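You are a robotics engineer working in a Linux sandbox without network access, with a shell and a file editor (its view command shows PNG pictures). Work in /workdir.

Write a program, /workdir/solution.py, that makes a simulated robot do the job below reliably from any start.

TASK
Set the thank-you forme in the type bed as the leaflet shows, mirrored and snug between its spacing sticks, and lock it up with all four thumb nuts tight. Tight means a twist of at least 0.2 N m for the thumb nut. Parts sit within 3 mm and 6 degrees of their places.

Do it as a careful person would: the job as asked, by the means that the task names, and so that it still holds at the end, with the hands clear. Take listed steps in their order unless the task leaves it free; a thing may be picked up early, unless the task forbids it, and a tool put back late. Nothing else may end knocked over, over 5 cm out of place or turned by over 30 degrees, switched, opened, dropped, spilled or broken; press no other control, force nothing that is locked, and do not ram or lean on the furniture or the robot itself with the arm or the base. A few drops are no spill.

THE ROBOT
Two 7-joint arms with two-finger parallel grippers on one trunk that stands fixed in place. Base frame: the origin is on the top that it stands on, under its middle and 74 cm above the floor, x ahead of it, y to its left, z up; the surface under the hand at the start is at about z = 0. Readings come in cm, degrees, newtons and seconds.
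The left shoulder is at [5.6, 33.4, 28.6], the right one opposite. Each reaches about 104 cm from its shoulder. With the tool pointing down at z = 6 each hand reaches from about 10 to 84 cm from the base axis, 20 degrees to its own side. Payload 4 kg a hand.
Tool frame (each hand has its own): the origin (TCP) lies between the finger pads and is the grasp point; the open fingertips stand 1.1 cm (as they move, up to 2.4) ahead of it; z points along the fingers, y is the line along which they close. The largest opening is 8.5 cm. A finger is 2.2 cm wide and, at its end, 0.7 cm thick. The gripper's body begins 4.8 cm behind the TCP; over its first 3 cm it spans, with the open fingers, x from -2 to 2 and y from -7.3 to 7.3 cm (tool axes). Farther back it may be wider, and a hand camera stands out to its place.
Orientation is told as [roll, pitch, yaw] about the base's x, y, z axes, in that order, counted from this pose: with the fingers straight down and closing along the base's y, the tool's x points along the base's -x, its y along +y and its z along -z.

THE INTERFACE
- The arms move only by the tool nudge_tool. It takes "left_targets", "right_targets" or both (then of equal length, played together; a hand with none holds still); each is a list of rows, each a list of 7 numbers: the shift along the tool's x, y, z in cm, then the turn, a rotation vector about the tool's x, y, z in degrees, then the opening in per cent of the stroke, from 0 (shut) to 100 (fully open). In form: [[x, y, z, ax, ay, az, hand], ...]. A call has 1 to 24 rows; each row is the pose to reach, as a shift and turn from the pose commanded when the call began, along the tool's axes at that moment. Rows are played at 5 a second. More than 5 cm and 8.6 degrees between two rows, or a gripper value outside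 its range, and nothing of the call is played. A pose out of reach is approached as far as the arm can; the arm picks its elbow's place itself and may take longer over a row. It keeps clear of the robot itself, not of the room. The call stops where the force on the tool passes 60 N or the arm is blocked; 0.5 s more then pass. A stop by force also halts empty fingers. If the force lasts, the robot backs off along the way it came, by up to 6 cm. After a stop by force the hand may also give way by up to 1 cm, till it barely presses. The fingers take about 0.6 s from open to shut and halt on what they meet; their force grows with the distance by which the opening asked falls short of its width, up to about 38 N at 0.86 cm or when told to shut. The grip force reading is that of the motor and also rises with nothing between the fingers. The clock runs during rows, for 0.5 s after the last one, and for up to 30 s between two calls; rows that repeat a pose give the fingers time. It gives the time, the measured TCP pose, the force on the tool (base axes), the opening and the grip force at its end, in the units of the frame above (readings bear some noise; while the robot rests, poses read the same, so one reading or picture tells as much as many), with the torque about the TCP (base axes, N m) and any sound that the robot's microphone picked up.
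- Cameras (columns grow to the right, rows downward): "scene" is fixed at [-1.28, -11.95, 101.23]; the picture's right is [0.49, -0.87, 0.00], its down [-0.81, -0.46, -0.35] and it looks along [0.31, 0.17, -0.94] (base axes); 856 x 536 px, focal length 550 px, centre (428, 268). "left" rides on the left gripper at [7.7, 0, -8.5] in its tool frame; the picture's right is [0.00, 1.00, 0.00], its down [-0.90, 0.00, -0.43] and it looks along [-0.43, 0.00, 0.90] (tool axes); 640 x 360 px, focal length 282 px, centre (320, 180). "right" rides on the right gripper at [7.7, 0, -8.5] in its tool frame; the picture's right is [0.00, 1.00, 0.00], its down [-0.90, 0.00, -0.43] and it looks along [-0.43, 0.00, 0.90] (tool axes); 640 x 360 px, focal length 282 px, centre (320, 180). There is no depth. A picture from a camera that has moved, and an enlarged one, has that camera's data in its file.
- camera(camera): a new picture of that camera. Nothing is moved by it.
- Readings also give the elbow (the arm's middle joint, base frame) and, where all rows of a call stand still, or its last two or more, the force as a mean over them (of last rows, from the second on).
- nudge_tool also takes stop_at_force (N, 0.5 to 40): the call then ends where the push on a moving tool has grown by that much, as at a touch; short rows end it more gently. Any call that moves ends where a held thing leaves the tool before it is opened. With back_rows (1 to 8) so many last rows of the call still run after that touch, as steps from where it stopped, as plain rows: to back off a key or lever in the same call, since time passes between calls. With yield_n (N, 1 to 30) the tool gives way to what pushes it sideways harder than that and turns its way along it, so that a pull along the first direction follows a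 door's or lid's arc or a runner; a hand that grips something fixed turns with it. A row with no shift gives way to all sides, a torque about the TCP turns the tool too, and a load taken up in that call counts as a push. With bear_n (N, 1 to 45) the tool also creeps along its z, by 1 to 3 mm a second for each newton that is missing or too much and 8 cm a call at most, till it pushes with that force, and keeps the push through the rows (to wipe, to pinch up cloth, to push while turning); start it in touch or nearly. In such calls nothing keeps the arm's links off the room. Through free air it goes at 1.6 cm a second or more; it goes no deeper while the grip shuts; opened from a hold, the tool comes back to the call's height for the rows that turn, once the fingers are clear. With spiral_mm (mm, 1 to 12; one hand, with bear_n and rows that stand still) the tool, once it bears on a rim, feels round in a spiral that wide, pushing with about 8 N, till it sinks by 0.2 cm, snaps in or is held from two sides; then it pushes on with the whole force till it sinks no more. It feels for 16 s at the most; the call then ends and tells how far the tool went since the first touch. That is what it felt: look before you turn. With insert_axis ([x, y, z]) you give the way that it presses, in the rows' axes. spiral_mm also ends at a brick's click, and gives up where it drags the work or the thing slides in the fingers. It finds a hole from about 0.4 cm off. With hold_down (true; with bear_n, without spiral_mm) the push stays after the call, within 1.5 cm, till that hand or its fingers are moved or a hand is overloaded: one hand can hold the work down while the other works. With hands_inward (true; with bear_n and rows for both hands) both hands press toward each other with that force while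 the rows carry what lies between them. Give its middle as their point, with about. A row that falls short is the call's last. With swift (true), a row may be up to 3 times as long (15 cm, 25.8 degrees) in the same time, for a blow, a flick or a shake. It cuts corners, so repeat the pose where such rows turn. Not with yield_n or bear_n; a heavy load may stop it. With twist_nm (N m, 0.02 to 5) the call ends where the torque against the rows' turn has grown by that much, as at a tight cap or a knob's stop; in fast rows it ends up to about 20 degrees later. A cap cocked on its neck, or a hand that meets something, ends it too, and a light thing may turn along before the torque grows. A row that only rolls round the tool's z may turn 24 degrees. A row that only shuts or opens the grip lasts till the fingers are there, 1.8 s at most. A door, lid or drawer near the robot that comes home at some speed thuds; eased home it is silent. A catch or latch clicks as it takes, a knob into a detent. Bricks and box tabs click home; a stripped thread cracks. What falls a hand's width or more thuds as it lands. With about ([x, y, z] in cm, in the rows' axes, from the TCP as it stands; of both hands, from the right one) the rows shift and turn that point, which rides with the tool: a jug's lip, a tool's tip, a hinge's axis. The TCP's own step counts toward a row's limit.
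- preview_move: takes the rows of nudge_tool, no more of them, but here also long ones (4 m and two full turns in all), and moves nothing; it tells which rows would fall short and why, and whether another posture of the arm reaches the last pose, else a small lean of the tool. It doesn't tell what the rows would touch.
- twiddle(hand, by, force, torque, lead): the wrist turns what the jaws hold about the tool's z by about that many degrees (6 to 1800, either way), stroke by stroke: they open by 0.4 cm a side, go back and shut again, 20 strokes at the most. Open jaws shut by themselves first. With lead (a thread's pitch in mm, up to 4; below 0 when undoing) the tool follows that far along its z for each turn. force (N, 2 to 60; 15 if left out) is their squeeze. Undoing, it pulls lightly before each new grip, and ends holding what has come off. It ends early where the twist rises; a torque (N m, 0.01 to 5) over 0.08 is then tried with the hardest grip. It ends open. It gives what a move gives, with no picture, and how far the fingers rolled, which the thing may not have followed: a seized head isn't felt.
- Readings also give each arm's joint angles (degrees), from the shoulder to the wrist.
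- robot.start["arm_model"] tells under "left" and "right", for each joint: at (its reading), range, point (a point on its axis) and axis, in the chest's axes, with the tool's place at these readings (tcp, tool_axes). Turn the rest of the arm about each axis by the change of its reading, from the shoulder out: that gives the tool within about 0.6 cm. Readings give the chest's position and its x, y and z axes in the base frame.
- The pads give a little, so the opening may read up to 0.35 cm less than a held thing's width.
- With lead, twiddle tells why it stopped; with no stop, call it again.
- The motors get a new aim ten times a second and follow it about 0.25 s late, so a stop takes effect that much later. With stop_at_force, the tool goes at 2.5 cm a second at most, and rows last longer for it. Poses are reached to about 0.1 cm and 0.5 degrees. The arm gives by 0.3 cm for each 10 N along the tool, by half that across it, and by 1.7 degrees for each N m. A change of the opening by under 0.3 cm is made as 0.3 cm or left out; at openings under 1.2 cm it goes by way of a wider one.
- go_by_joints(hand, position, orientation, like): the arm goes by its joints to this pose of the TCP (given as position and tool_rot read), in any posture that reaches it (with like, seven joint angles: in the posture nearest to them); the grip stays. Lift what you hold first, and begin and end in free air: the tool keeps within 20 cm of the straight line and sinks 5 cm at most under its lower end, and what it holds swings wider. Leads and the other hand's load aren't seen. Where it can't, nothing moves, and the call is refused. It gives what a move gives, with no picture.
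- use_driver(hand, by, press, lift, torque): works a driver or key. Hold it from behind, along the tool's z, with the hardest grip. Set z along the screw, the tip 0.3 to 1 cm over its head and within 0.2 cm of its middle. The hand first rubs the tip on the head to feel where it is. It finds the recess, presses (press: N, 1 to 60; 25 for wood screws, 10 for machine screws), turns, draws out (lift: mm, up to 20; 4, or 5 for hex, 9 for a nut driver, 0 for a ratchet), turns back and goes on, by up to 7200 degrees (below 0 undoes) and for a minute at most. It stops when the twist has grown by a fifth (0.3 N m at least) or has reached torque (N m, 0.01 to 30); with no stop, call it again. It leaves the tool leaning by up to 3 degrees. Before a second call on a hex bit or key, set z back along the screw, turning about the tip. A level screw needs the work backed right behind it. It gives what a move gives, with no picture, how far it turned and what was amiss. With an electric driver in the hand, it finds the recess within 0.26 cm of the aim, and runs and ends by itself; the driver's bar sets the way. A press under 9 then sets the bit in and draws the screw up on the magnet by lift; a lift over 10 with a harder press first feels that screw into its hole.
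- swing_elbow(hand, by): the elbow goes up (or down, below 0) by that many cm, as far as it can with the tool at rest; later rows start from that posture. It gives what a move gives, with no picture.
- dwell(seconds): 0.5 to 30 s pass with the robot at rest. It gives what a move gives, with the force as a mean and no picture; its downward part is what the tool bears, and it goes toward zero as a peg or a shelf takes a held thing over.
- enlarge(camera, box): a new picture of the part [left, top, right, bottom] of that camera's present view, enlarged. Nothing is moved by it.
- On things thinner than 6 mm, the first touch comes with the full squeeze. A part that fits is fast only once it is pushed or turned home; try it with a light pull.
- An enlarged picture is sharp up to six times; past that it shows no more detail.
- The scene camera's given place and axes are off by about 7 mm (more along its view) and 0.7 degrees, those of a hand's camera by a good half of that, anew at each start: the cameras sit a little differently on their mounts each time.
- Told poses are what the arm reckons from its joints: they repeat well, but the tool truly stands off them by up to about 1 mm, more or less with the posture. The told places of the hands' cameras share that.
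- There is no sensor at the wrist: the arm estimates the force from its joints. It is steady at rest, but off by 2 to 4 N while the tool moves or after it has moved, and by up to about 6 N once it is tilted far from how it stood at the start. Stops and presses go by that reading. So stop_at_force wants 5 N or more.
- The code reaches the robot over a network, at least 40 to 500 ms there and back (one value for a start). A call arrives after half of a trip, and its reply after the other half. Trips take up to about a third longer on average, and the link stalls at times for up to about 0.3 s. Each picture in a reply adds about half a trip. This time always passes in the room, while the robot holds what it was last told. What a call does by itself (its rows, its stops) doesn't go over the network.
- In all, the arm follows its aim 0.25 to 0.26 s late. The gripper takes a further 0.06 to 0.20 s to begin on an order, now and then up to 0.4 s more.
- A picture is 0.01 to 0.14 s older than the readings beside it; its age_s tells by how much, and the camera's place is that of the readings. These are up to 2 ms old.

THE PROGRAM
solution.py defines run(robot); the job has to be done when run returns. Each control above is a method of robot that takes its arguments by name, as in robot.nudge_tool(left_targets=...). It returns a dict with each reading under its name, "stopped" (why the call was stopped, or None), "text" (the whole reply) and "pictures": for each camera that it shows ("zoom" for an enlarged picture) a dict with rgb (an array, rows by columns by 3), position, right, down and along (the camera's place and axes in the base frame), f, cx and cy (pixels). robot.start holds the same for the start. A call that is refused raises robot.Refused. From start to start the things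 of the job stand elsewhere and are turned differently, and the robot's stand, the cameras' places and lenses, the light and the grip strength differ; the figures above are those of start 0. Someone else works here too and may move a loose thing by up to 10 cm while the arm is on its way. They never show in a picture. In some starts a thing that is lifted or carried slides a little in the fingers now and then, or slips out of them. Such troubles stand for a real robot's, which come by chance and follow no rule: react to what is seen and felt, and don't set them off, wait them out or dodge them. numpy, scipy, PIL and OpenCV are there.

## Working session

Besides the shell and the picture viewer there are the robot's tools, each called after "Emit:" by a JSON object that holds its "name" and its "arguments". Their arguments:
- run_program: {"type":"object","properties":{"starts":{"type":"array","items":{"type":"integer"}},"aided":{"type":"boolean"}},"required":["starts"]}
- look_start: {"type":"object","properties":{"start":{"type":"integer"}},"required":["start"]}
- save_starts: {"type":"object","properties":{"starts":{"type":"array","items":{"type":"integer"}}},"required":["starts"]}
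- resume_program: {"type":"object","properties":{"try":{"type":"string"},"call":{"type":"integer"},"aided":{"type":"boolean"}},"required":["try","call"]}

Start 0 reads:
clock: 0.0
left_position: [45.51, 29.76, 24.17]
left_tool_rot: [0.0, -0.1, 0.0]
left_wrist_force: [0.0, 0.0, 0.0]
left_moment: [0.0, 0.0, 0.0]
left_finger_gap: 8.5
left_gripper_force: 0.1
left_joint angles: [-43.5, 37.7, -79.0, 99.0, 38.2, 76.0, 136.7]
left_elbow: [23.61, 51.2, 62.3]
right_position: [44.2, -12.7, 31.32]
right_tool_rot: [0.0, 0.0, -0.1]
right_wrist_force: [0.0, 0.0, 0.0]
right_moment: [0.0, 0.0, 0.0]
right_finger_gap: 8.5
right_gripper_force: 0.1
right_joint angles: [1.6, 21.5, -38.4, 83.6, 13.4, 79.5, 139.5]
right_elbow: [21.11, -33.31, 67.91]
chest position: [-0.0, 0.01, 28.57]
chest axes: [[1.0, 0.0004, 0.0], [-0.0004, 1.0, 0.0], [0.0, 0.0, 1.0]]
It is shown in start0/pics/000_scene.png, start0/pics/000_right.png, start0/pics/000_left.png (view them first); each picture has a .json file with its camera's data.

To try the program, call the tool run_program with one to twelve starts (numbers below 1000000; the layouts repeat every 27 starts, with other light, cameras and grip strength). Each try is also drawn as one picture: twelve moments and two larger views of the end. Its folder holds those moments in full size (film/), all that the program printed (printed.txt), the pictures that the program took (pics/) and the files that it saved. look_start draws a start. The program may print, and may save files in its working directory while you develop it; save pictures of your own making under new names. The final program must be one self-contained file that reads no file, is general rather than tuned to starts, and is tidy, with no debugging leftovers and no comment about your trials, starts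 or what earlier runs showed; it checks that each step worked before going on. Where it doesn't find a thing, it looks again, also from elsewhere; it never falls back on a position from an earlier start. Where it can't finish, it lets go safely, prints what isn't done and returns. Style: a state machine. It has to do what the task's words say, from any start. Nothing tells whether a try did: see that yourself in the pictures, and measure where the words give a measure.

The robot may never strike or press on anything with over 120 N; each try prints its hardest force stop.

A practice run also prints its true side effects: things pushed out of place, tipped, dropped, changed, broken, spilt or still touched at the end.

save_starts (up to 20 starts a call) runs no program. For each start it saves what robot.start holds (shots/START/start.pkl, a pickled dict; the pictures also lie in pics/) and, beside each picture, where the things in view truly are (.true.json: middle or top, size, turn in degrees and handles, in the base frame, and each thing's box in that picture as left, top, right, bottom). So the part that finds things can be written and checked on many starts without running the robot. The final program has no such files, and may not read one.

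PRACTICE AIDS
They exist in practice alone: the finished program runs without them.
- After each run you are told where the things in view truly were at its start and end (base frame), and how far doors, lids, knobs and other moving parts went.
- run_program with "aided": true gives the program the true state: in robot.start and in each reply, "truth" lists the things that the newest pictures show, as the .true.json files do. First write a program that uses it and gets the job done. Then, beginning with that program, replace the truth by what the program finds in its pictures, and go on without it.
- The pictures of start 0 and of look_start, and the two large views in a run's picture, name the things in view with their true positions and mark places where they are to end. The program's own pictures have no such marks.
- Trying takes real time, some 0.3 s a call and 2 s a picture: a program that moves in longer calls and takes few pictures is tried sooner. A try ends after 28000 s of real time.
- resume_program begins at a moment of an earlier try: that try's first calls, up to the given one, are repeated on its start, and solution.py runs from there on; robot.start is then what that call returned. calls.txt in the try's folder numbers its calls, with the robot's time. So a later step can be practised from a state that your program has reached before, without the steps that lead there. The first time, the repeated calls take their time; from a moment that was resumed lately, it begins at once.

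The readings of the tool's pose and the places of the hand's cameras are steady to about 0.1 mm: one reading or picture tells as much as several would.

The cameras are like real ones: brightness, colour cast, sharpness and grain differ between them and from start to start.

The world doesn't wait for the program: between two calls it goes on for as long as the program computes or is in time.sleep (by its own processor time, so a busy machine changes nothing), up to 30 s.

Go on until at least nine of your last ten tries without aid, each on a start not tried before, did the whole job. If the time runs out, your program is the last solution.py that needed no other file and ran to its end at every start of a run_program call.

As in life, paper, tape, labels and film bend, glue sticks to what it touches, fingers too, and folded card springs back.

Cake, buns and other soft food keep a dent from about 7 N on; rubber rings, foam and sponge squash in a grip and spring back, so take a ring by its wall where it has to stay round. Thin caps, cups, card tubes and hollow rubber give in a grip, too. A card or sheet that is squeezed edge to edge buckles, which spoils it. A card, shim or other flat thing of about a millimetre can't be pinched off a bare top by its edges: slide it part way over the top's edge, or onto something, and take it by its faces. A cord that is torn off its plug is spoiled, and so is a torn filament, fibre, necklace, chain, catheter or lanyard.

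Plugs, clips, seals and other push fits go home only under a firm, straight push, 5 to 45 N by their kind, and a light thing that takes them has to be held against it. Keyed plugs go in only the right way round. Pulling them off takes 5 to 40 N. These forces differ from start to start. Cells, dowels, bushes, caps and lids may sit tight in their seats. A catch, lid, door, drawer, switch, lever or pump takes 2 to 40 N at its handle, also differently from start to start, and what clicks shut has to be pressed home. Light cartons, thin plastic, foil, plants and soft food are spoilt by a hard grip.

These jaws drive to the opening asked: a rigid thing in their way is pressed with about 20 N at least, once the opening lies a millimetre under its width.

```bash
cd /workdir; ls -laR . | head -50; cat start0/pics/*.json
```

```text
.:
total 16
drwxr-xr-x  4 agent agent 4096 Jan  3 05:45 .
drwxr-xr-x 22 root  root  4096 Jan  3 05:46 ..
drwxr-xr-x  2 agent agent 4096 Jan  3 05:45 pics
drwxr-xr-x  3 agent agent 4096 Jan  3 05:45 start0

./pics:
total 8
drwxr-xr-x 2 agent agent 4096 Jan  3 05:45 .
drwxr-xr-x 4 agent agent 4096 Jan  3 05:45 ..

./start0:
total 12
drwxr-xr-x 3 agent agent 4096 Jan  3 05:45 .
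drwxr-xr-x 4 agent agent 4096 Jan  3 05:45 ..
drwxr-xr-x 2 agent agent 4096 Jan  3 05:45 pics

./start0/pics:
total 1260
drwxr-xr-x 2 agent agent   4096 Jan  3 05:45 .
drwxr-xr-x 3 agent agent   4096 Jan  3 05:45 ..
-rw-r--r-- 1 agent agent    192 Jan  1  1970 000_left.json
-rw-r--r-- 1 agent agent 239510 Jan  1  1970 000_left.png
-rw-r--r-- 1 agent agent    192 Jan  1  1970 000_right.json
-rw-r--r-- 1 agent agent 336410 Jan  1  1970 000_right.png
-rw-r--r-- 1 agent agent    196 Jan  1  1970 000_scene.json
-rw-r--r-- 1 agent agent 685197 Jan  1  1970 000_scene.png
{"position": [37.9, 29.74, 32.61], "right": [-0.0009, 1.0, -0.0003], "down": [0.9021, 0.0009, 0.4317], "along": [0.4317, 0.0001, -0.9021], "f": 281.7, "cx": 320.0, "cy": 180.0, "age_s": 0.045}{"position": [36.48, -12.77, 39.76], "right": [0.0003, 1.0, -0.0006], "down": [0.9028, -0.0, 0.4301], "along": [0.4301, -0.0007, -0.9028], "f": 281.7, "cx": 320.0, "cy": 180.0, "age_s": 0.031}{"position": [-1.28, -11.95, 101.23], "right": [0.4935, -0.8698, 0.0], "down": [-0.8143, -0.462, -0.3513], "along": [0.3055, 0.1733, -0.9363], "f": 549.5, "cx": 428.0, "cy": 268.0, "age_s": 0.041}
```

View /workdir/start0/pics/000_scene.png

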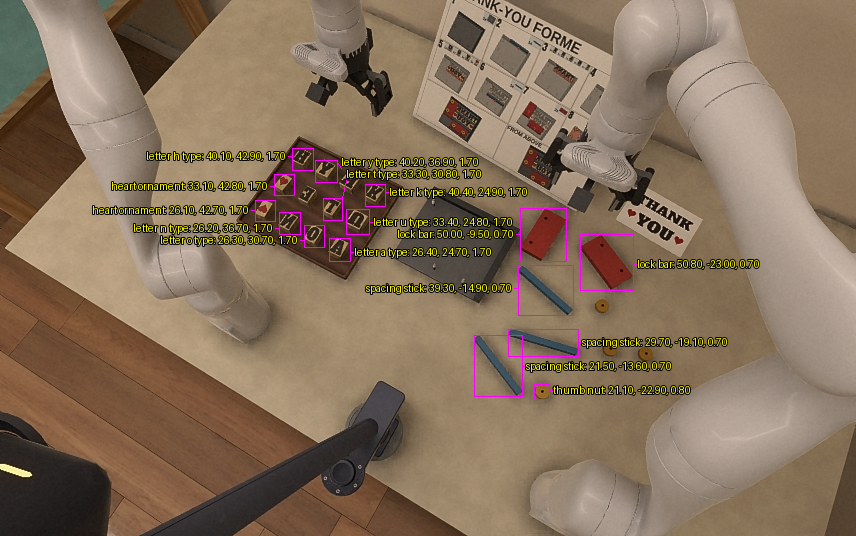

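View /workdir/start0/pics/000_right.png

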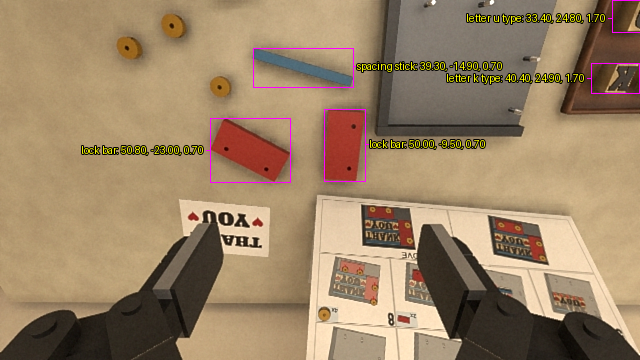

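View /workdir/start0/pics/000_left.png

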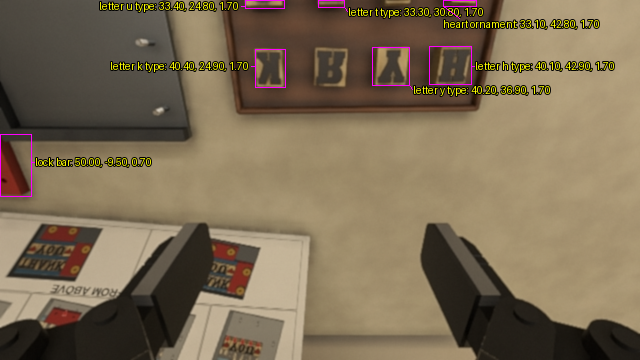

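Emit:
{"name": "save_starts", "arguments": {"starts": [0,1,2,3,4,5,6,7,8,9,10,11,12,13,14,15,16,17,18,19]}}

```text
shots/0: start.pkl, pics/000_scene.true.json, pics/000_right.true.json, pics/000_left.true.json
shots/1: start.pkl, pics/000_scene.true.json, pics/000_right.true.json, pics/000_left.true.json
shots/2: start.pkl, pics/000_scene.true.json, pics/000_right.true.json, pics/000_left.true.json
shots/3: start.pkl, pics/000_scene.true.json, pics/000_right.true.json, pics/000_left.true.json
shots/4: start.pkl, pics/000_scene.true.json, pics/000_right.true.json, pics/000_left.true.json
shots/5: start.pkl, pics/000_scene.true.json, pics/000_right.true.json, pics/000_left.true.json
shots/6: start.pkl, pics/000_scene.true.json, pics/000_right.true.json, pics/000_left.true.json
shots/7: start.pkl, pics/000_scene.true.json, pics/000_right.true.json, pics/000_left.true.json
shots/8: start.pkl, pics/000_scene.true.json, pics/000_right.true.json, pics/000_left.true.json
shots/9: start.pkl, pics/000_scene.true.json, pics/000_right.true.json, pics/000_left.true.json
shots/10: start.pkl, pics/000_scene.true.json, pics/000_right.true.json, pics/000_left.true.json
shots/11: start.pkl, pics/000_scene.true.json, pics/000_right.true.json, pics/000_left.true.json
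shots/12: start.pkl, pics/000_scene.true.json, pics/000_right.true.json, pics/000_left.true.json
shots/13: start.pkl, pics/000_scene.true.json, pics/000_right.true.json, pics/000_left.true.json
shots/14: start.pkl, pics/000_scene.true.json, pics/000_right.true.json, pics/000_left.true.json
shots/15: start.pkl, pics/000_scene.true.json, pics/000_right.true.json, pics/000_left.true.json
shots/16: start.pkl, pics/000_scene.true.json, pics/000_right.true.json, pics/000_left.true.json
shots/17: start.pkl, pics/000_scene.true.json, pics/000_right.true.json, pics/000_left.true.json
shots/18: start.pkl, pics/000_scene.true.json, pics/000_right.true.json, pics/000_left.true.json
shots/19: start.pkl, pics/000_scene.true.json, pics/000_right.true.json, pics/000_left.true.json
```

```bash
cd /workdir; ls shots/0 shots/0/pics; cat shots/0/pics/*scene.true.json; python3 -c "
import pickle
d=pickle.load(open('shots/0/start.pkl','rb'))
for k,v in d.items():
    if k!='pictures': print(k,v)
    else:
        for c,p in v.items(): print(c,{a:(b if a!='rgb' else b.shape) for a,b in p.items()})
"; nproc; free -g; python3 -V; pip list 2>/dev/null
```

```text
shots/0:
pics
start.pkl

shots/0/pics:
000_left.json
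000_left.png
000_left.true.json
000_right.json
000_right.png
000_right.true.json
000_scene.json
000_scene.png
000_scene.true.json
{"time_s": 0.0, "things": [{"name": "spacing stick", "centre": [21.5, -13.6, 0.7], "size": [13.0, 1.2, 1.4], "yaw": -115.0, "tilt": 0, "foot_top_z": [0.0, 1.4], "box": [474, 335, 522, 396]}, {"name": "letter t type", "centre": [33.3, 30.8, 1.7], "size": [2.3, 3.4, 2.3], "yaw": -89.0, "tilt": 0, "foot_top_z": [0.5, 2.8], "box": [323, 198, 342, 220]}, {"name": "letter h type", "centre": [40.1, 42.9, 1.7], "size": [2.8, 3.4, 2.3], "yaw": 91.0, "tilt": 0, "foot_top_z": [0.5, 2.8], "box": [292, 148, 313, 170]}, {"name": "letter a type", "centre": [26.4, 24.7, 1.7], "size": [2.7, 3.4, 2.3], "yaw": -86.0, "tilt": 0, "foot_top_z": [0.5, 2.8], "box": [329, 238, 350, 261]}, {"name": "letter n type", "centre": [26.2, 36.7, 1.7], "size": [2.5, 3.4, 2.3], "yaw": -89.0, "tilt": 0, "foot_top_z": [0.5, 2.8], "box": [279, 212, 300, 234]}, {"name": "letter k type", "centre": [40.4, 24.9, 1.7], "size": [2.6, 3.4, 2.3], "yaw": 89.0, "tilt": 0, "foot_top_z": [0.5, 2.8], "box": [365, 184, 385, 206]}, {"name": "spacing stick", "centre": [29.7, -19.1, 0.7], "size": [13.0, 1.2, 1.4], "yaw": -78.0, "tilt": 0, "foot_top_z": [0.0, 1.4], "box": [508, 329, 578, 356]}, {"name": "heart ornament", "centre": [33.1, 42.8, 1.7], "size": [2.2, 3.4, 2.3], "yaw": -93.0, "tilt": 0, "foot_top_z": [0.5, 2.8], "box": [274, 174, 294, 195]}, {"name": "letter y type", "centre": [40.2, 36.9, 1.7], "size": [3.0, 3.4, 2.3], "yaw": -89.0, "tilt": 0, "foot_top_z": [0.5, 2.8], "box": [315, 160, 337, 182]}, {"name": "letter o type", "centre": [26.3, 30.7, 1.7], "size": [2.4, 3.4, 2.3], "yaw": -87.0, "tilt": 0, "foot_top_z": [0.5, 2.8], "box": [304, 225, 324, 247]}, {"name": "letter u type", "centre":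 [33.4, 24.8, 1.7], "size": [3.2, 3.4, 2.3], "yaw": 91.0, "tilt": 0, "foot_top_z": [0.5, 2.8], "box": [346, 209, 369, 234]}, {"name": "heart ornament", "centre": [26.1, 42.7, 1.7], "size": [2.2, 3.4, 2.3], "yaw": 95.0, "tilt": 0, "foot_top_z": [0.5, 2.8], "box": [255, 200, 275, 221]}, {"name": "spacing stick", "centre": [39.3, -14.9, 0.7], "size": [13.0, 1.2, 1.4], "yaw": -105.0, "tilt": 0, "foot_top_z": [0.0, 1.4], "box": [518, 265, 573, 315]}, {"name": "lock bar", "centre": [50.0, -9.5, 0.7], "size": [10.4, 5.0, 1.3], "yaw": 177.0, "tilt": 0, "foot_top_z": [0.0, 1.3], "box": [520, 208, 566, 261]}, {"name": "lock bar", "centre": [50.8, -23.0, 0.7], "size": [10.4, 5.0, 1.3], "yaw": 60.0, "tilt": 0, "foot_top_z": [0.0, 1.3], "box": [580, 234, 633, 290]}, {"name": "thumb nut", "centre": [21.1, -22.9, 0.8], "size": [2.5, 2.5, 1.6], "yaw": -74.0, "tilt": 0, "foot_top_z": [0.0, 1.6], "box": [534, 384, 549, 399]}]}stopped None
text clock: 0.0
left_position: [45.51, 29.76, 24.17]
left_tool_rot: [0.0, -0.1, 0.0]
left_wrist_force: [0.0, 0.0, 0.0]
left_moment: [0.0, 0.0, 0.0]
left_finger_gap: 8.5
left_gripper_force: 0.1
left_joint angles: [-43.5, 37.7, -79.0, 99.0, 38.2, 76.0, 136.7]
left_elbow: [23.61, 51.2, 62.3]
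right_position: [44.2, -12.7, 31.32]
right_tool_rot: [0.0, 0.0, -0.1]
right_wrist_force: [0.0, 0.0, 0.0]
right_moment: [0.0, 0.0, 0.0]
right_finger_gap: 8.5
right_gripper_force: 0.1
right_joint angles: [1.6, 21.5, -38.4, 83.6, 13.4, 79.5, 139.5]
right_elbow: [21.11, -33.31, 67.91]
chest position: [-0.0, 0.01, 28.57]
chest axes: [[1.0, 0.0004, 0.0], [-0.0004, 1.0, 0.0], [0.0, 0.0, 1.0]]
clock 0.0
left_position [45.51, 29.76, 24.17]
left_tool_rot [0.0, -0.1, 0.0]
left_wrist_force [0.0, 0.0, 0.0]
left_moment [0.0, 0.0, 0.0]
left_finger_gap 8.5
left_gripper_force 0.1
left_joint angles [-43.5, 37.7, -79.0, 99.0, 38.2, 76.0, 136.7]
left_elbow [23.61, 51.2, 62.3]
right_position [44.2, -12.7, 31.32]
right_tool_rot [0.0, 0.0, -0.1]
right_wrist_force [0.0, 0.0, 0.0]
right_moment [0.0, 0.0, 0.0]
right_finger_gap 8.5
right_gripper_force 0.1
right_joint angles [1.6, 21.5, -38.4, 83.6, 13.4, 79.5, 139.5]
right_elbow [21.11, -33.31, 67.91]
chest position [-0.0, 0.01, 28.57]
chest axes [[1.0, 0.0004, 0.0], [-0.0004, 1.0, 0.0], [0.0, 0.0, 1.0]]
scene {'position': array([ -1.28, -11.95, 101.23]), 'right': array([ 0.4935, -0.8698,  0.    ]), 'down': array([-0.8143, -0.462 , -0.3513]), 'along': array([ 0.3055,  0.1733, -0.9363]), 'f': 549.5, 'cx': 428.0, 'cy': 268.0, 'age_s': 0.041, 'rgb': (536, 856, 3)}
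right {'position': array([ 36.48, -12.77,  39.76]), 'right': array([ 3.e-04,  1.e+00, -6.e-04]), 'down': array([ 0.9028, -0.    ,  0.4301]), 'along': array([ 4.301e-01, -7.000e-04, -9.028e-01]), 'f': 281.7, 'cx': 320.0, 'cy': 180.0, 'age_s': 0.031, 'rgb': (360, 640, 3)}
left {'position': array([37.9 , 29.74, 32.61]), 'right': array([-9.e-04,  1.e+00, -3.e-04]), 'down': array([9.021e-01, 9.000e-04, 4.317e-01]), 'along': array([ 4.317e-01,  1.000e-04, -9.021e-01]), 'f': 281.7, 'cx': 320.0, 'cy': 180.0, 'age_s': 0.045, 'rgb': (360, 640, 3)}
arm_model {'left': {'at': [-43.53, 37.7, -78.96, 99.02, 38.23, 76.04, 136.7], 'range': [[-175.0, 175.0], [-126.0, 126.0], [-175.0, 175.0], [2.0, 145.0], [-175.0, 175.0], [-117.0, 117.0], [-175.0, 175.0]], 'point': [[6.0, 33.0, -12.83], [5.63, 33.39, 0.0], [14.52, 42.71, 16.65], [23.57, 51.14, 33.68], [38.02, 36.84, 29.07], [45.5, 29.77, 26.53], [45.51, 29.75, 9.78]], 'axis': [[0.0, 0.0, -1.0], [-0.6887, 0.7251, 0.0], [0.4433, 0.4211, 0.7913], [0.4312, 0.6737, -0.6001], [0.7066, -0.6657, -0.2397], [0.6859, 0.7277, 0.0007], [0.0017, -0.0006, -1.0]], 'slides': [False, False, False, False, False, False, False], 'tcp': [45.54, 29.74, -4.42], 'tool_axes': [[-1.0, 0.0, -0.0017], [0.0, 1.0, -0.0006], [0.0017, -0.0006, -1.0]]}, 'right': {'at': [1.55, 21.53, -38.39, 83.62, 13.42, 79.53, 139.49], 'range': [[-175.0, 175.0], [-126.0, 126.0], [-175.0, 175.0], [2.0, 145.0], [-175.0, 175.0], [-117.0, 117.0], [-175.0, 175.0]], 'point': [[6.0, -33.0, -12.83], [6.01, -33.54, 0.0], [13.75, -33.97, 19.57], [21.09, -33.27, 39.29], [36.3, -19.49, 35.63], [44.22, -12.72, 33.7], [44.2, -12.72, 16.95]], 'axis': [[0.0, 0.0, 1.0], [-0.0271, 0.9996, 0.0], [-0.3668, -0.0099, -0.9302], [-0.5987, 0.7679, 0.2279], [-0.7484, -0.6376, 0.1825], [-0.6485, 0.7612, -0.0002],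 [0.0004, 0.0007, 1.0]], 'slides': [False, False, False, False, False, False, False], 'tcp': [44.19, -12.73, 2.75], 'tool_axes': [[-1.0, 0.0014, 0.0004], [0.0014, 1.0, -0.0007], [-0.0004, -0.0007, -1.0]]}}
2
               total        used        free      shared  buff/cache   available
Mem:               3           0           3           0           0           3
Swap:              0           0           0
Python 3.13.15
```

```bash
cd /workdir; mkdir -p v; python3 -c "
from PIL import Image
for k in range(0,20,4):
    W=Image.new('RGB',(1712,1072))
    for i in range(4):
        W.paste(Image.open(f'shots/{k+i}/pics/000_scene.png'),((i%2)*856,(i//2)*536))
    W.save(f'v/m{k}.jpg',quality=88)
import cv2,scipy,numpy; print(cv2.__version__,scipy.__version__,numpy.__version__)
"
cat > solution.py <<'E'
def run(robot):
    robot.enlarge(camera="scene", box=[400,0,640,215])
    robot.enlarge(camera="scene", box=[400,0,530,90])
    robot.enlarge(camera="scene", box=[400,60,530,150])
    robot.enlarge(camera="scene", box=[380,180,540,310])
    robot.enlarge(camera="scene", box=[240,130,410,290])
    robot.enlarge(camera="right", box=[340,190,440,260])
    robot.enlarge(camera="right", box=[470,200,570,270])
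    print(robot.start.get("truth"))
E
```

```text
4.12.0 1.16.1 2.3.5
```

Emit:
{"name": "run_program", "arguments": {"starts": [0], "aided": true}}

```text
start 0: the program ran to its end; ended at 2 s after 7 calls; force stops 0; side effects: none; picture: runs/002_start0/film.png
truly, at the start (base frame, cm): spacing stick middle [21.5, -13.6, 0.7], turned -115.0 degrees; letter t type middle [33.3, 30.8, 1.7], turned -89.0 degrees; letter h type middle [40.1, 42.9, 1.7], turned 91.0 degrees; letter a type middle [26.4, 24.7, 1.7], turned -86.0 degrees; letter n type middle [26.2, 36.7, 1.7], turned -89.0 degrees; letter k type middle [40.4, 24.9, 1.7], turned 89.0 degrees; spacing stick middle [29.7, -19.1, 0.7], turned -78.0 degrees; heart ornament middle [33.1, 42.8, 1.7], turned -93.0 degrees; letter y type middle [40.2, 36.9, 1.7], turned -89.0 degrees; letter o type middle [26.3, 30.7, 1.7], turned -87.0 degrees; letter u type middle [33.4, 24.8, 1.7], turned 91.0 degrees; heart ornament middle [26.1, 42.7, 1.7], turned 95.0 degrees; spacing stick middle [39.3, -14.9, 0.7], turned -105.0 degrees; lock bar middle [50.0, -9.5, 0.7], turned 177.0 degrees; lock bar middle [50.8, -23.0, 0.7], turned 60.0 degrees; thumb nut middle [21.1, -22.9, 0.8], turned -74.0 degrees
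truly, at the end (base frame, cm): spacing stick middle [21.5, -13.6, 0.7], turned -115.0 degrees; letter t type middle [33.3, 30.8, 1.7], turned -89.0 degrees; letter h type middle [40.1, 42.9, 1.7], turned 91.0 degrees; letter a type middle [26.4, 24.7, 1.7], turned -86.0 degrees; letter n type middle [26.2, 36.7, 1.7], turned -89.0 degrees; letter k type middle [40.4, 24.9, 1.7], turned 89.0 degrees; spacing stick middle [29.7, -19.1, 0.7], turned -78.0 degrees; heart ornament middle [33.1, 42.8, 1.7], turned -93.0 degrees; letter y type middle [40.2, 36.9, 1.7], turned -89.0 degrees; letter o type middle [26.3, 30.7, 1.7], turned -87.0 degrees; letter u type middle [33.4, 24.8, 1.7], turned 91.0 degrees; heart ornament middle [26.1, 42.7, 1.7], turned 95.0 degrees; spacing stick middle [39.3, -14.9, 0.7], turned -105.0 degrees; lock bar middle [50.0, -9.5, 0.7], turned 177.0 degrees; lock bar middle [50.8, -23.0, 0.7], turned 60.0 degrees; thumb nut middle [21.1, -22.9, 0.8], turned -74.0 degrees
[{'name': 'spacing stick', 'centre': [21.5, -13.6, 0.7], 'size': [13.0, 1.2, 1.4], 'yaw': -115.0, 'tilt': 0, 'foot_top_z': [0.0, 1.4]}, {'name': 'letter t type', 'centre': [33.3, 30.8, 1.7], 'size': [2.3, 3.4, 2.3], 'yaw': -89.0, 'tilt': 0, 'foot_top_z': [0.5, 2.8]}, {'name': 'letter h type', 'centre': [40.1, 42.9, 1.7], 'size': [2.8, 3.4, 2.3], 'yaw': 91.0, 'tilt': 0, 'foot_top_z': [0.5, 2.8]}, {'name': 'letter a type', 'centre': [26.4, 24.7, 1.7], 'size': [2.7, 3.4, 2.3], 'yaw': -86.0, 'tilt': 0, 'foot_top_z': [0.5, 2.8]}, {'name': 'letter n type', 'centre': [26.2, 36.7, 1.7], 'size': [2.5, 3.4, 2.3], 'yaw': -89.0, 'tilt': 0, 'foot_top_z': [0.5, 2.8]}, {'name': 'letter k type', 'centre': [40.4, 24.9, 1.7], 'size': [2.6, 3.4, 2.3], 'yaw': 89.0, 'tilt': 0, 'foot_top_z': [0.5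, 2.8]}, {'name': 'spacing stick', 'centre': [29.7, -19.1, 0.7], 'size': [13.0, 1.2, 1.4], 'yaw': -78.0, 'tilt': 0, 'foot_top_z': [0.0, 1.4]}, {'name': 'heart ornament', 'centre': [33.1, 42.8, 1.7], 'size': [2.2, 3.4, 2.3], 'yaw': -93.0, 'tilt': 0, 'foot_top_z': [0.5, 2.8]}, {'name': 'letter y type', 'centre': [40.2, 36.9, 1.7], 'size': [3.0, 3.4, 2.3], 'yaw': -89.0, 'tilt': 0, 'foot_top_z': [0.5, 2.8]}, {'name': 'letter o type', 'centre': [26.3, 30.7, 1.7], 'size': [2.4, 3.4, 2.3], 'yaw': -87.0, 'tilt': 0, 'foot_top_z': [0.5, 2.8]}, {'name': 'letter u type', 'centre': [33.4, 24.8, 1.7], 'size': [3.2, 3.4, 2.3], 'yaw': 91.0, 'tilt': 0, 'foot_top_z': [0.5, 2.8]}, {'name': 'heart ornament', 'centre': [26.1, 42.7, 1.7], 'size': [2.2, 3.4, 2.3], 'yaw': 95.0, 'tilt': 0, 'foot_top_z': [0.5, 2.8]}, {'name': 'spacing stick', 'centre': [39.3, -14.9, 0.7], 'size': [13.0, 1.2, 1.4], 'yaw': -105.0, 'tilt': 0, 'foot_top_z': [0.0, 1.4]}, {'name': 'lock bar', 'centre': [50.0, -9.5, 0.7], 'size': [10.4, 5.0, 1.3], 'yaw': 177.0, 'tilt': 0, 'foot_top_z': [0.0, 1.3]}, {'name': 'lock bar', 'centre': [50.8, -23.0, 0.7], 'size': [10.4, 5.0, 1.3], 'yaw': 60.0, 'tilt': 0, 'foot_top_z': [0.0, 1.3]}, {'name': 'thumb nut', 'centre': [21.1, -22.9, 0.8], 'size': [2.5, 2.5, 1.6], 'yaw': -74.0, 'tilt': 0, 'foot_top_z': [0.0, 1.6]}]
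```

View /workdir/v/m0.jpg

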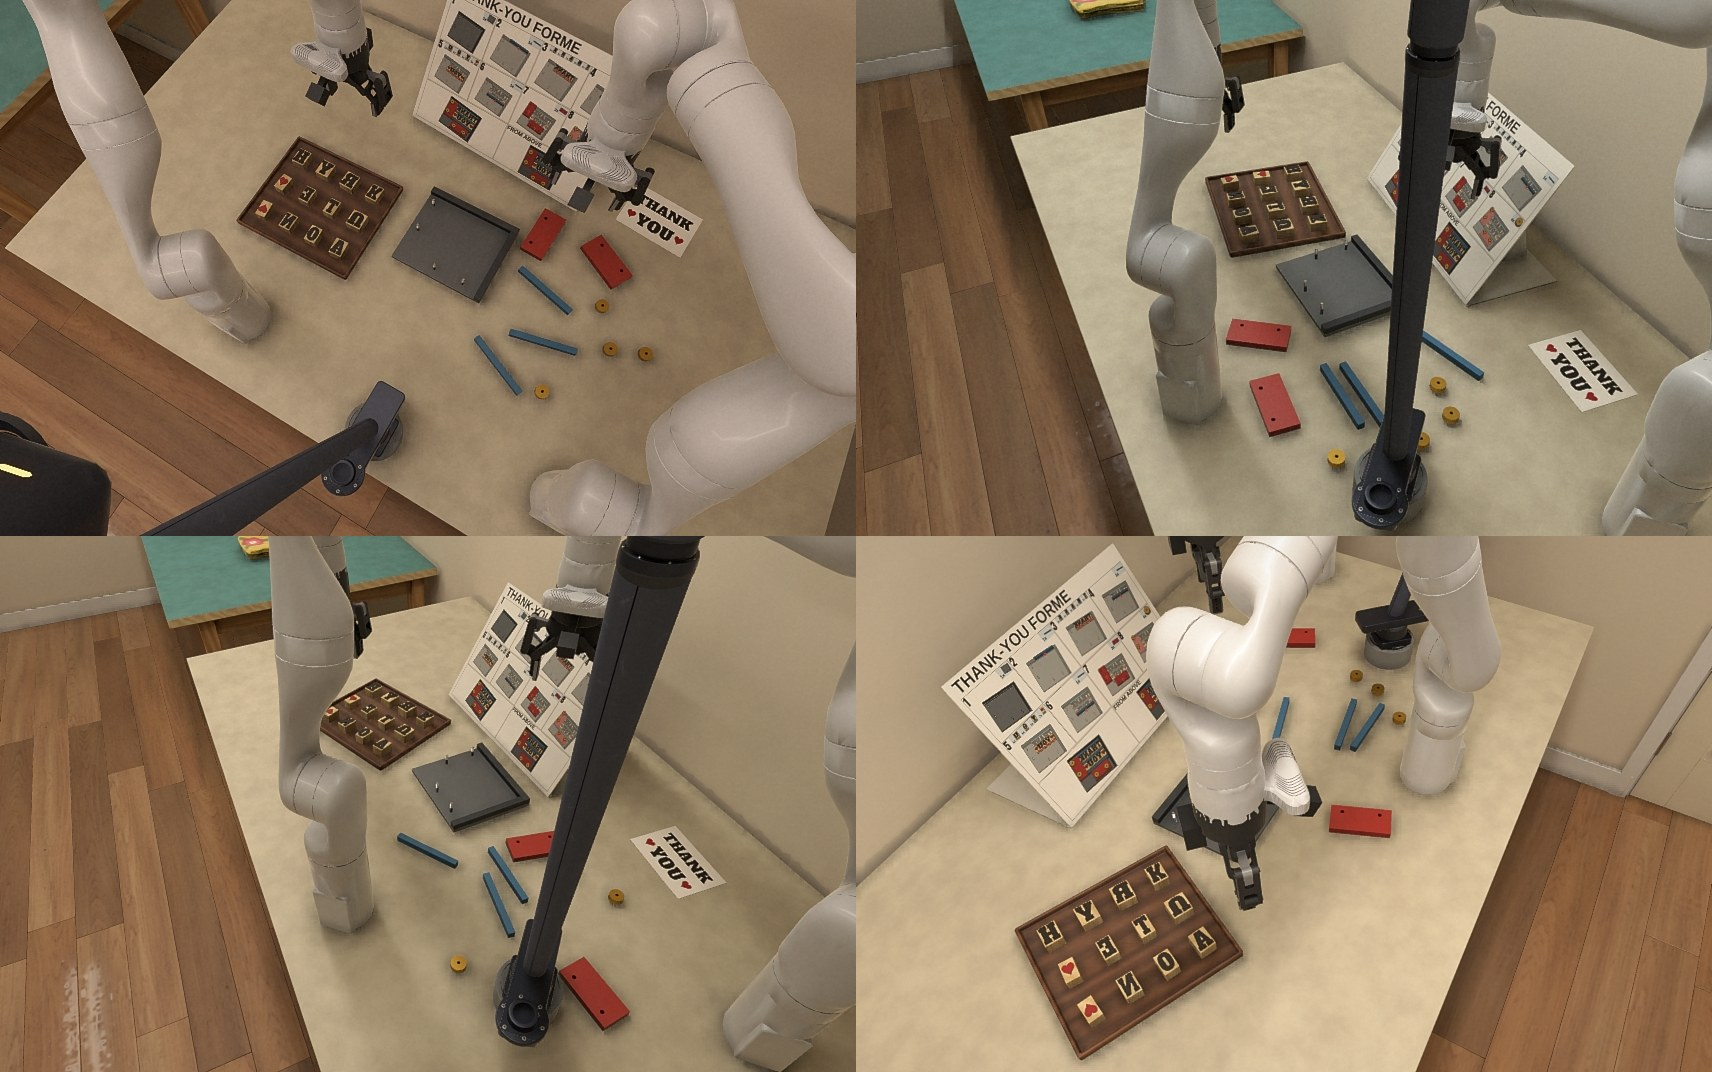

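View /workdir/v/m4.jpg

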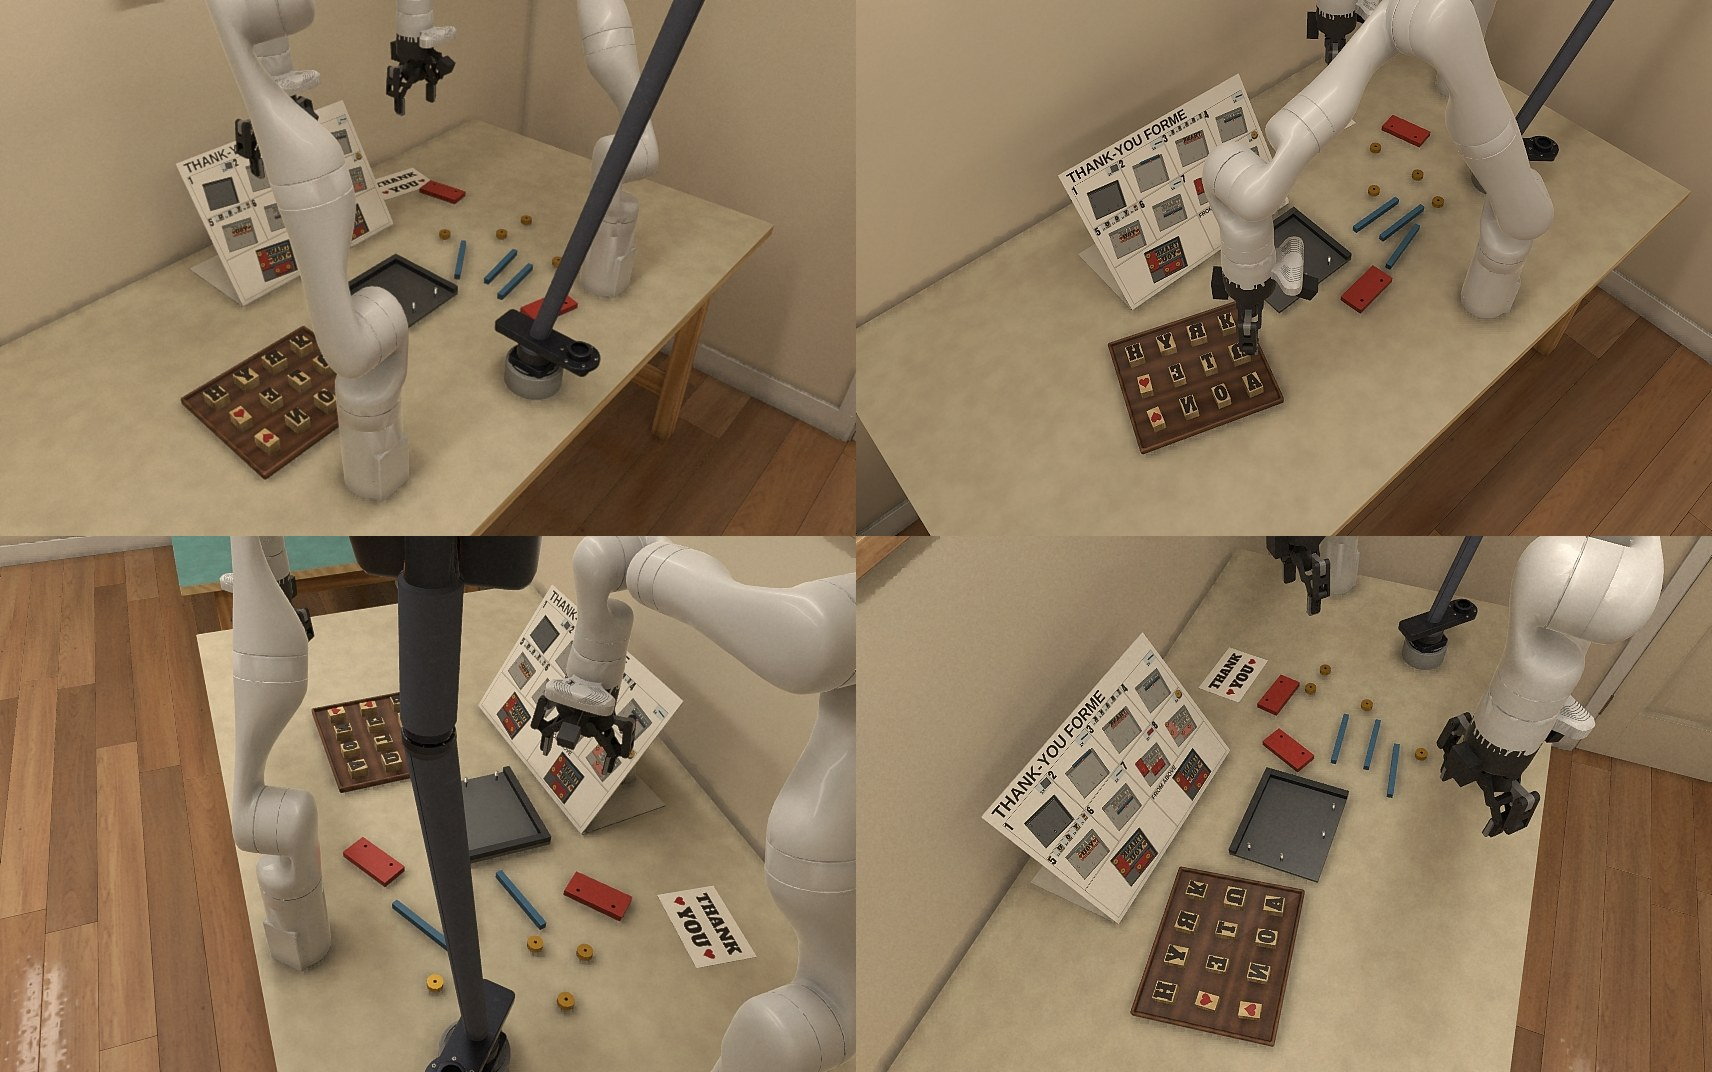

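```bash
cd /workdir; ls -R runs/002_start0 | head -60; cat runs/002_start0/calls.txt; cat runs/002_start0/pics/*1*zoom.json; python3 -c "
import json,glob
for s in range(20):
    seen={}
    for f in glob.glob(f'shots/{s}/pics/*.true.json'):
        for t in json.load(open(f))['things']:
            seen[(t['name'],tuple(t.get('centre',t.get('top'))))]=t
    print(s,'; '.join(f\"{k[0].replace('letter ','').replace(' type','').replace('spacing ','').replace(' ornament','').replace('thumb ','').replace('lock ','')} {k[1][0]:.0f},{k[1][1]:.0f},{t['yaw']:.0f}\" for k,t in sorted(seen.items())))
"
```

```text
runs/002_start0:
calls.txt
film
film.png
pics
printed.txt
solution.py

runs/002_start0/film:
00_0s.png
01_0s.png
02_0s.png
03_0s.png
04_0s.png
05_0s.png
06_2s.png
07_2s.png
08_2s.png
09_2s.png
10_2s.png
11_2s.png

runs/002_start0/pics:
000_left.json
000_left.png
000_right.json
000_right.png
000_scene.json
000_scene.png
001_zoom.json
001_zoom.png
002_zoom.json
002_zoom.png
003_zoom.json
003_zoom.png
004_zoom.json
004_zoom.png
005_zoom.json
005_zoom.png
006_zoom.json
006_zoom.png
007_zoom.json
007_zoom.png
1 0.1 s enlarge
2 0.4 s enlarge
3 0.7 s enlarge
4 0.9 s enlarge
5 1.2 s enlarge
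6 1.5 s enlarge
7 1.8 s enlarge
{"position": [-1.28, -11.95, 101.23], "right": [0.4935, -0.8698, 0.0], "down": [-0.8143, -0.462, -0.3513], "along": [0.3055, 0.1733, -0.9363], "f": 1369.8, "cx": 198.6, "cy": 668.1, "age_s": 0.028}0 heart 26,43,95; heart 33,43,-93; a 26,25,-86; h 40,43,91; k 40,25,89; n 26,37,-89; o 26,31,-87; t 33,31,-89; u 33,25,91; y 40,37,-89; bar 50,-10,177; bar 51,-23,60; stick 22,-14,-115; stick 30,-19,-78; stick 39,-15,-105; nut 21,-23,-74
1 heart 60,50,39; heart 64,44,-149; a 45,39,-142; h 68,38,35; k 53,28,33; n 55,46,-145; o 50,43,-143; t 54,37,-145; u 49,33,35; y 63,35,-145; bar 9,20,-142; bar 22,28,100; stick 14,11,-136; stick 15,8,-135; stick 28,-4,62; nut 2,8,-172
2 heart 54,60,70; heart 60,57,-118; a 47,43,-111; h 67,54,66; k 60,38,64; n 52,54,-114; o 49,49,-112; t 56,46,-114; u 53,41,66; y 64,49,-114; bar 4,-10,-131; bar 30,5,121; stick 15,8,-145; stick 22,8,-137; stick 22,24,-103; nut 2,11,-121
3 heart 69,60,23; heart 71,54,-165; a 52,54,-158; h 73,47,19; k 56,41,17; n 63,58,-161; o 57,56,-159; t 60,50,-161; u 54,48,19; y 68,45,-161; bar 18,-10,-17; bar 21,40,-24; stick 12,19,-136; stick 16,17,-124; stick 28,13,-117; nut 5,19,-135
4 heart 22,41,93; heart 29,41,-95; h 36,40,89; k 36,22,87; n 22,35,-91; o 22,29,-89; t 29,29,-91; u 28,23,89; y 36,34,-91; bar 9,-18,-106; bar 55,-39,8; stick 19,-21,-83; stick 25,-23,-81; stick 33,-19,124; nut 16,-32,-120; nut 31,-41,-98
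5 heart 67,63,29; heart 70,56,-159; a 50,55,-152; h 72,50,25; k 56,42,23; n 61,60,-155; o 56,58,-153; t 59,51,-155; u 53,49,25; y 67,47,-155; bar 19,-15,147; bar 29,32,-129; stick 21,14,-135; stick 21,21,-121; stick 27,12,-136; nut 27,5,-124
6 heart 57,58,49; heart 62,54,-139; a 44,46,-132; h 67,49,45; k 54,36,43; n 53,54,-135; o 49,50,-133; t 54,45,-135; u 49,41,45; y 63,44,-135; bar 26,31,75; bar 37,-6,-95; stick 18,17,-106; stick 24,12,-150; stick 30,5,58; nut 9,10,-135
7 heart 70,58,57; heart 76,53,-131; a 59,43,-124; h 81,49,53; k 70,35,51; n 66,53,-127; o 63,48,-125; t 68,44,-127; u 65,39,53; y 78,44,-127; bar 37,-3,34; bar 42,12,-70; stick 24,26,-127; stick 25,19,-131; stick 30,14,-131; nut 17,26,-129
8 heart 25,37,114; heart 31,39,-74; a 31,20,-67; h 38,42,110; k 44,25,108; n 27,31,-70; o 29,26,-68; t 35,28,-70; u 37,22,110; y 40,36,-70; bar 0,-15,119; bar 38,-19,-131; stick 13,-12,-97; stick 23,-19,-83; stick 28,-25,-80; nut 22,-36,-52
9 heart 71,55,48; heart 76,50,-140; a 58,42,-133; h 81,45,44; k 68,32,42; n 67,51,-136; o 63,46,-134; t 68,42,-136; u 63,37,44; y 77,41,-136; bar 42,-1,-52; bar 45,9,152; stick 28,30,-160; stick 30,12,-156; stick 30,21,-134; nut 18,7,155
10 heart 74,57,20; heart 76,51,-168; a 57,52,-161; h 78,44,16; k 61,39,14; n 68,56,-164; o 62,54,-162; t 64,47,-164; u 59,46,16; y 72,42,-164; bar 27,-19,40; bar 40,6,-8; stick 20,30,-97; stick 20,14,-167; stick 24,7,-127; nut 11,0,-88
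11 heart 60,55,30; heart 63,48,-158; a 43,46,-151; h 66,42,26; k 50,34,24; n 54,52,-154; o 49,49,-152; t 52,43,-154; u 46,40,26; y 60,39,-154; bar 6,-18,137; bar 30,-3,-156; stick 17,18,-175; stick 17,6,-153; stick 24,3,-126; nut 8,-8,144
12 heart 65,55,28; heart 68,49,-160; a 49,48,-153; h 71,42,24; k 55,35,22; n 60,53,-156; o 54,50,-154; t 57,44,-156; u 52,41,24; y 66,40,-156; bar 8,-10,-116; bar 36,-2,-20; stick 18,24,-10; stick 23,13,-118; stick 25,3,-131; nut 7,13,-169
13 heart 22,35,95; heart 29,36,-93; a 22,17,-86; h 36,36,91; k 36,18,89; n 22,29,-89; o 22,23,-87; t 29,24,-89; u 29,18,91; y 36,30,-89; bar 16,-8,-123; bar 40,-19,-106; stick 17,-27,-110; stick 25,-21,-86; stick 31,-19,-73; nut 18,-39,-58
14 heart 56,63,42; heart 61,58,-146; a 42,52,-139; h 65,52,38; k 51,41,36; n 52,60,-142; o 47,56,-140; t 51,50,-142; u 46,47,38; y 60,48,-142; bar 33,37,-65; bar 35,2,45; stick 16,29,-158; stick 17,20,-125; stick 21,13,-131; nut 12,-8,-130
15 heart 55,65,48; heart 60,60,-140; a 42,52,-133; h 65,55,44; k 52,42,42; n 51,61,-136; o 46,56,-134; t 51,51,-136; u 47,47,44; y 60,50,-136; bar 24,38,-151; bar 26,-4,48; stick 13,14,-136; stick 14,22,-141; stick 24,11,-133; nut 17,3,-156
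16 heart 31,42,91; heart 38,42,-97; a 30,24,-90; h 45,42,87; k 44,24,85; n 31,36,-93; o 30,30,-91; t 37,30,-93; u 37,24,87; y 45,36,-93; bar 21,1,-166; bar 44,-16,23; stick 25,-14,-73; stick 31,-13,-91; stick 34,-17,-95; nut 19,-28,-60
17 heart 31,42,90; heart 38,42,-98; a 29,24,-91; h 45,41,86; k 43,23,84; n 30,36,-94; o 30,30,-92; t 37,30,-94; u 36,24,86; y 44,35,-94; bar 41,-19,-131; bar 54,-34,-11; stick 18,-18,-126; stick 25,-27,-94; stick 31,-21,-73; nut 15,-35,-59
18 heart 31,43,96; heart 38,43,-92; a 32,25,-85; h 45,43,92; k 46,25,90; n 31,37,-88; o 32,31,-86; t 39,31,-88; u 39,25,92; y 45,37,-88; bar 39,-45,71; bar 47,-16,-82; stick 20,-17,-60; stick 34,-17,-79; stick 40,-14,-75; nut 18,-33,159
19 heart 25,40,113; heart 32,43,-75; a 31,23,-68; h 38,45,109; k 44,28,107; n 27,35,-71; o 29,29,-69; t 35,31,-71; u 37,26,109; y 40,39,-71; bar 51,-15,39; bar 58,-26,-179; stick 15,-12,-85; stick 23,-13,-118; stick 31,-22,-96; nut 18,-26,108
```

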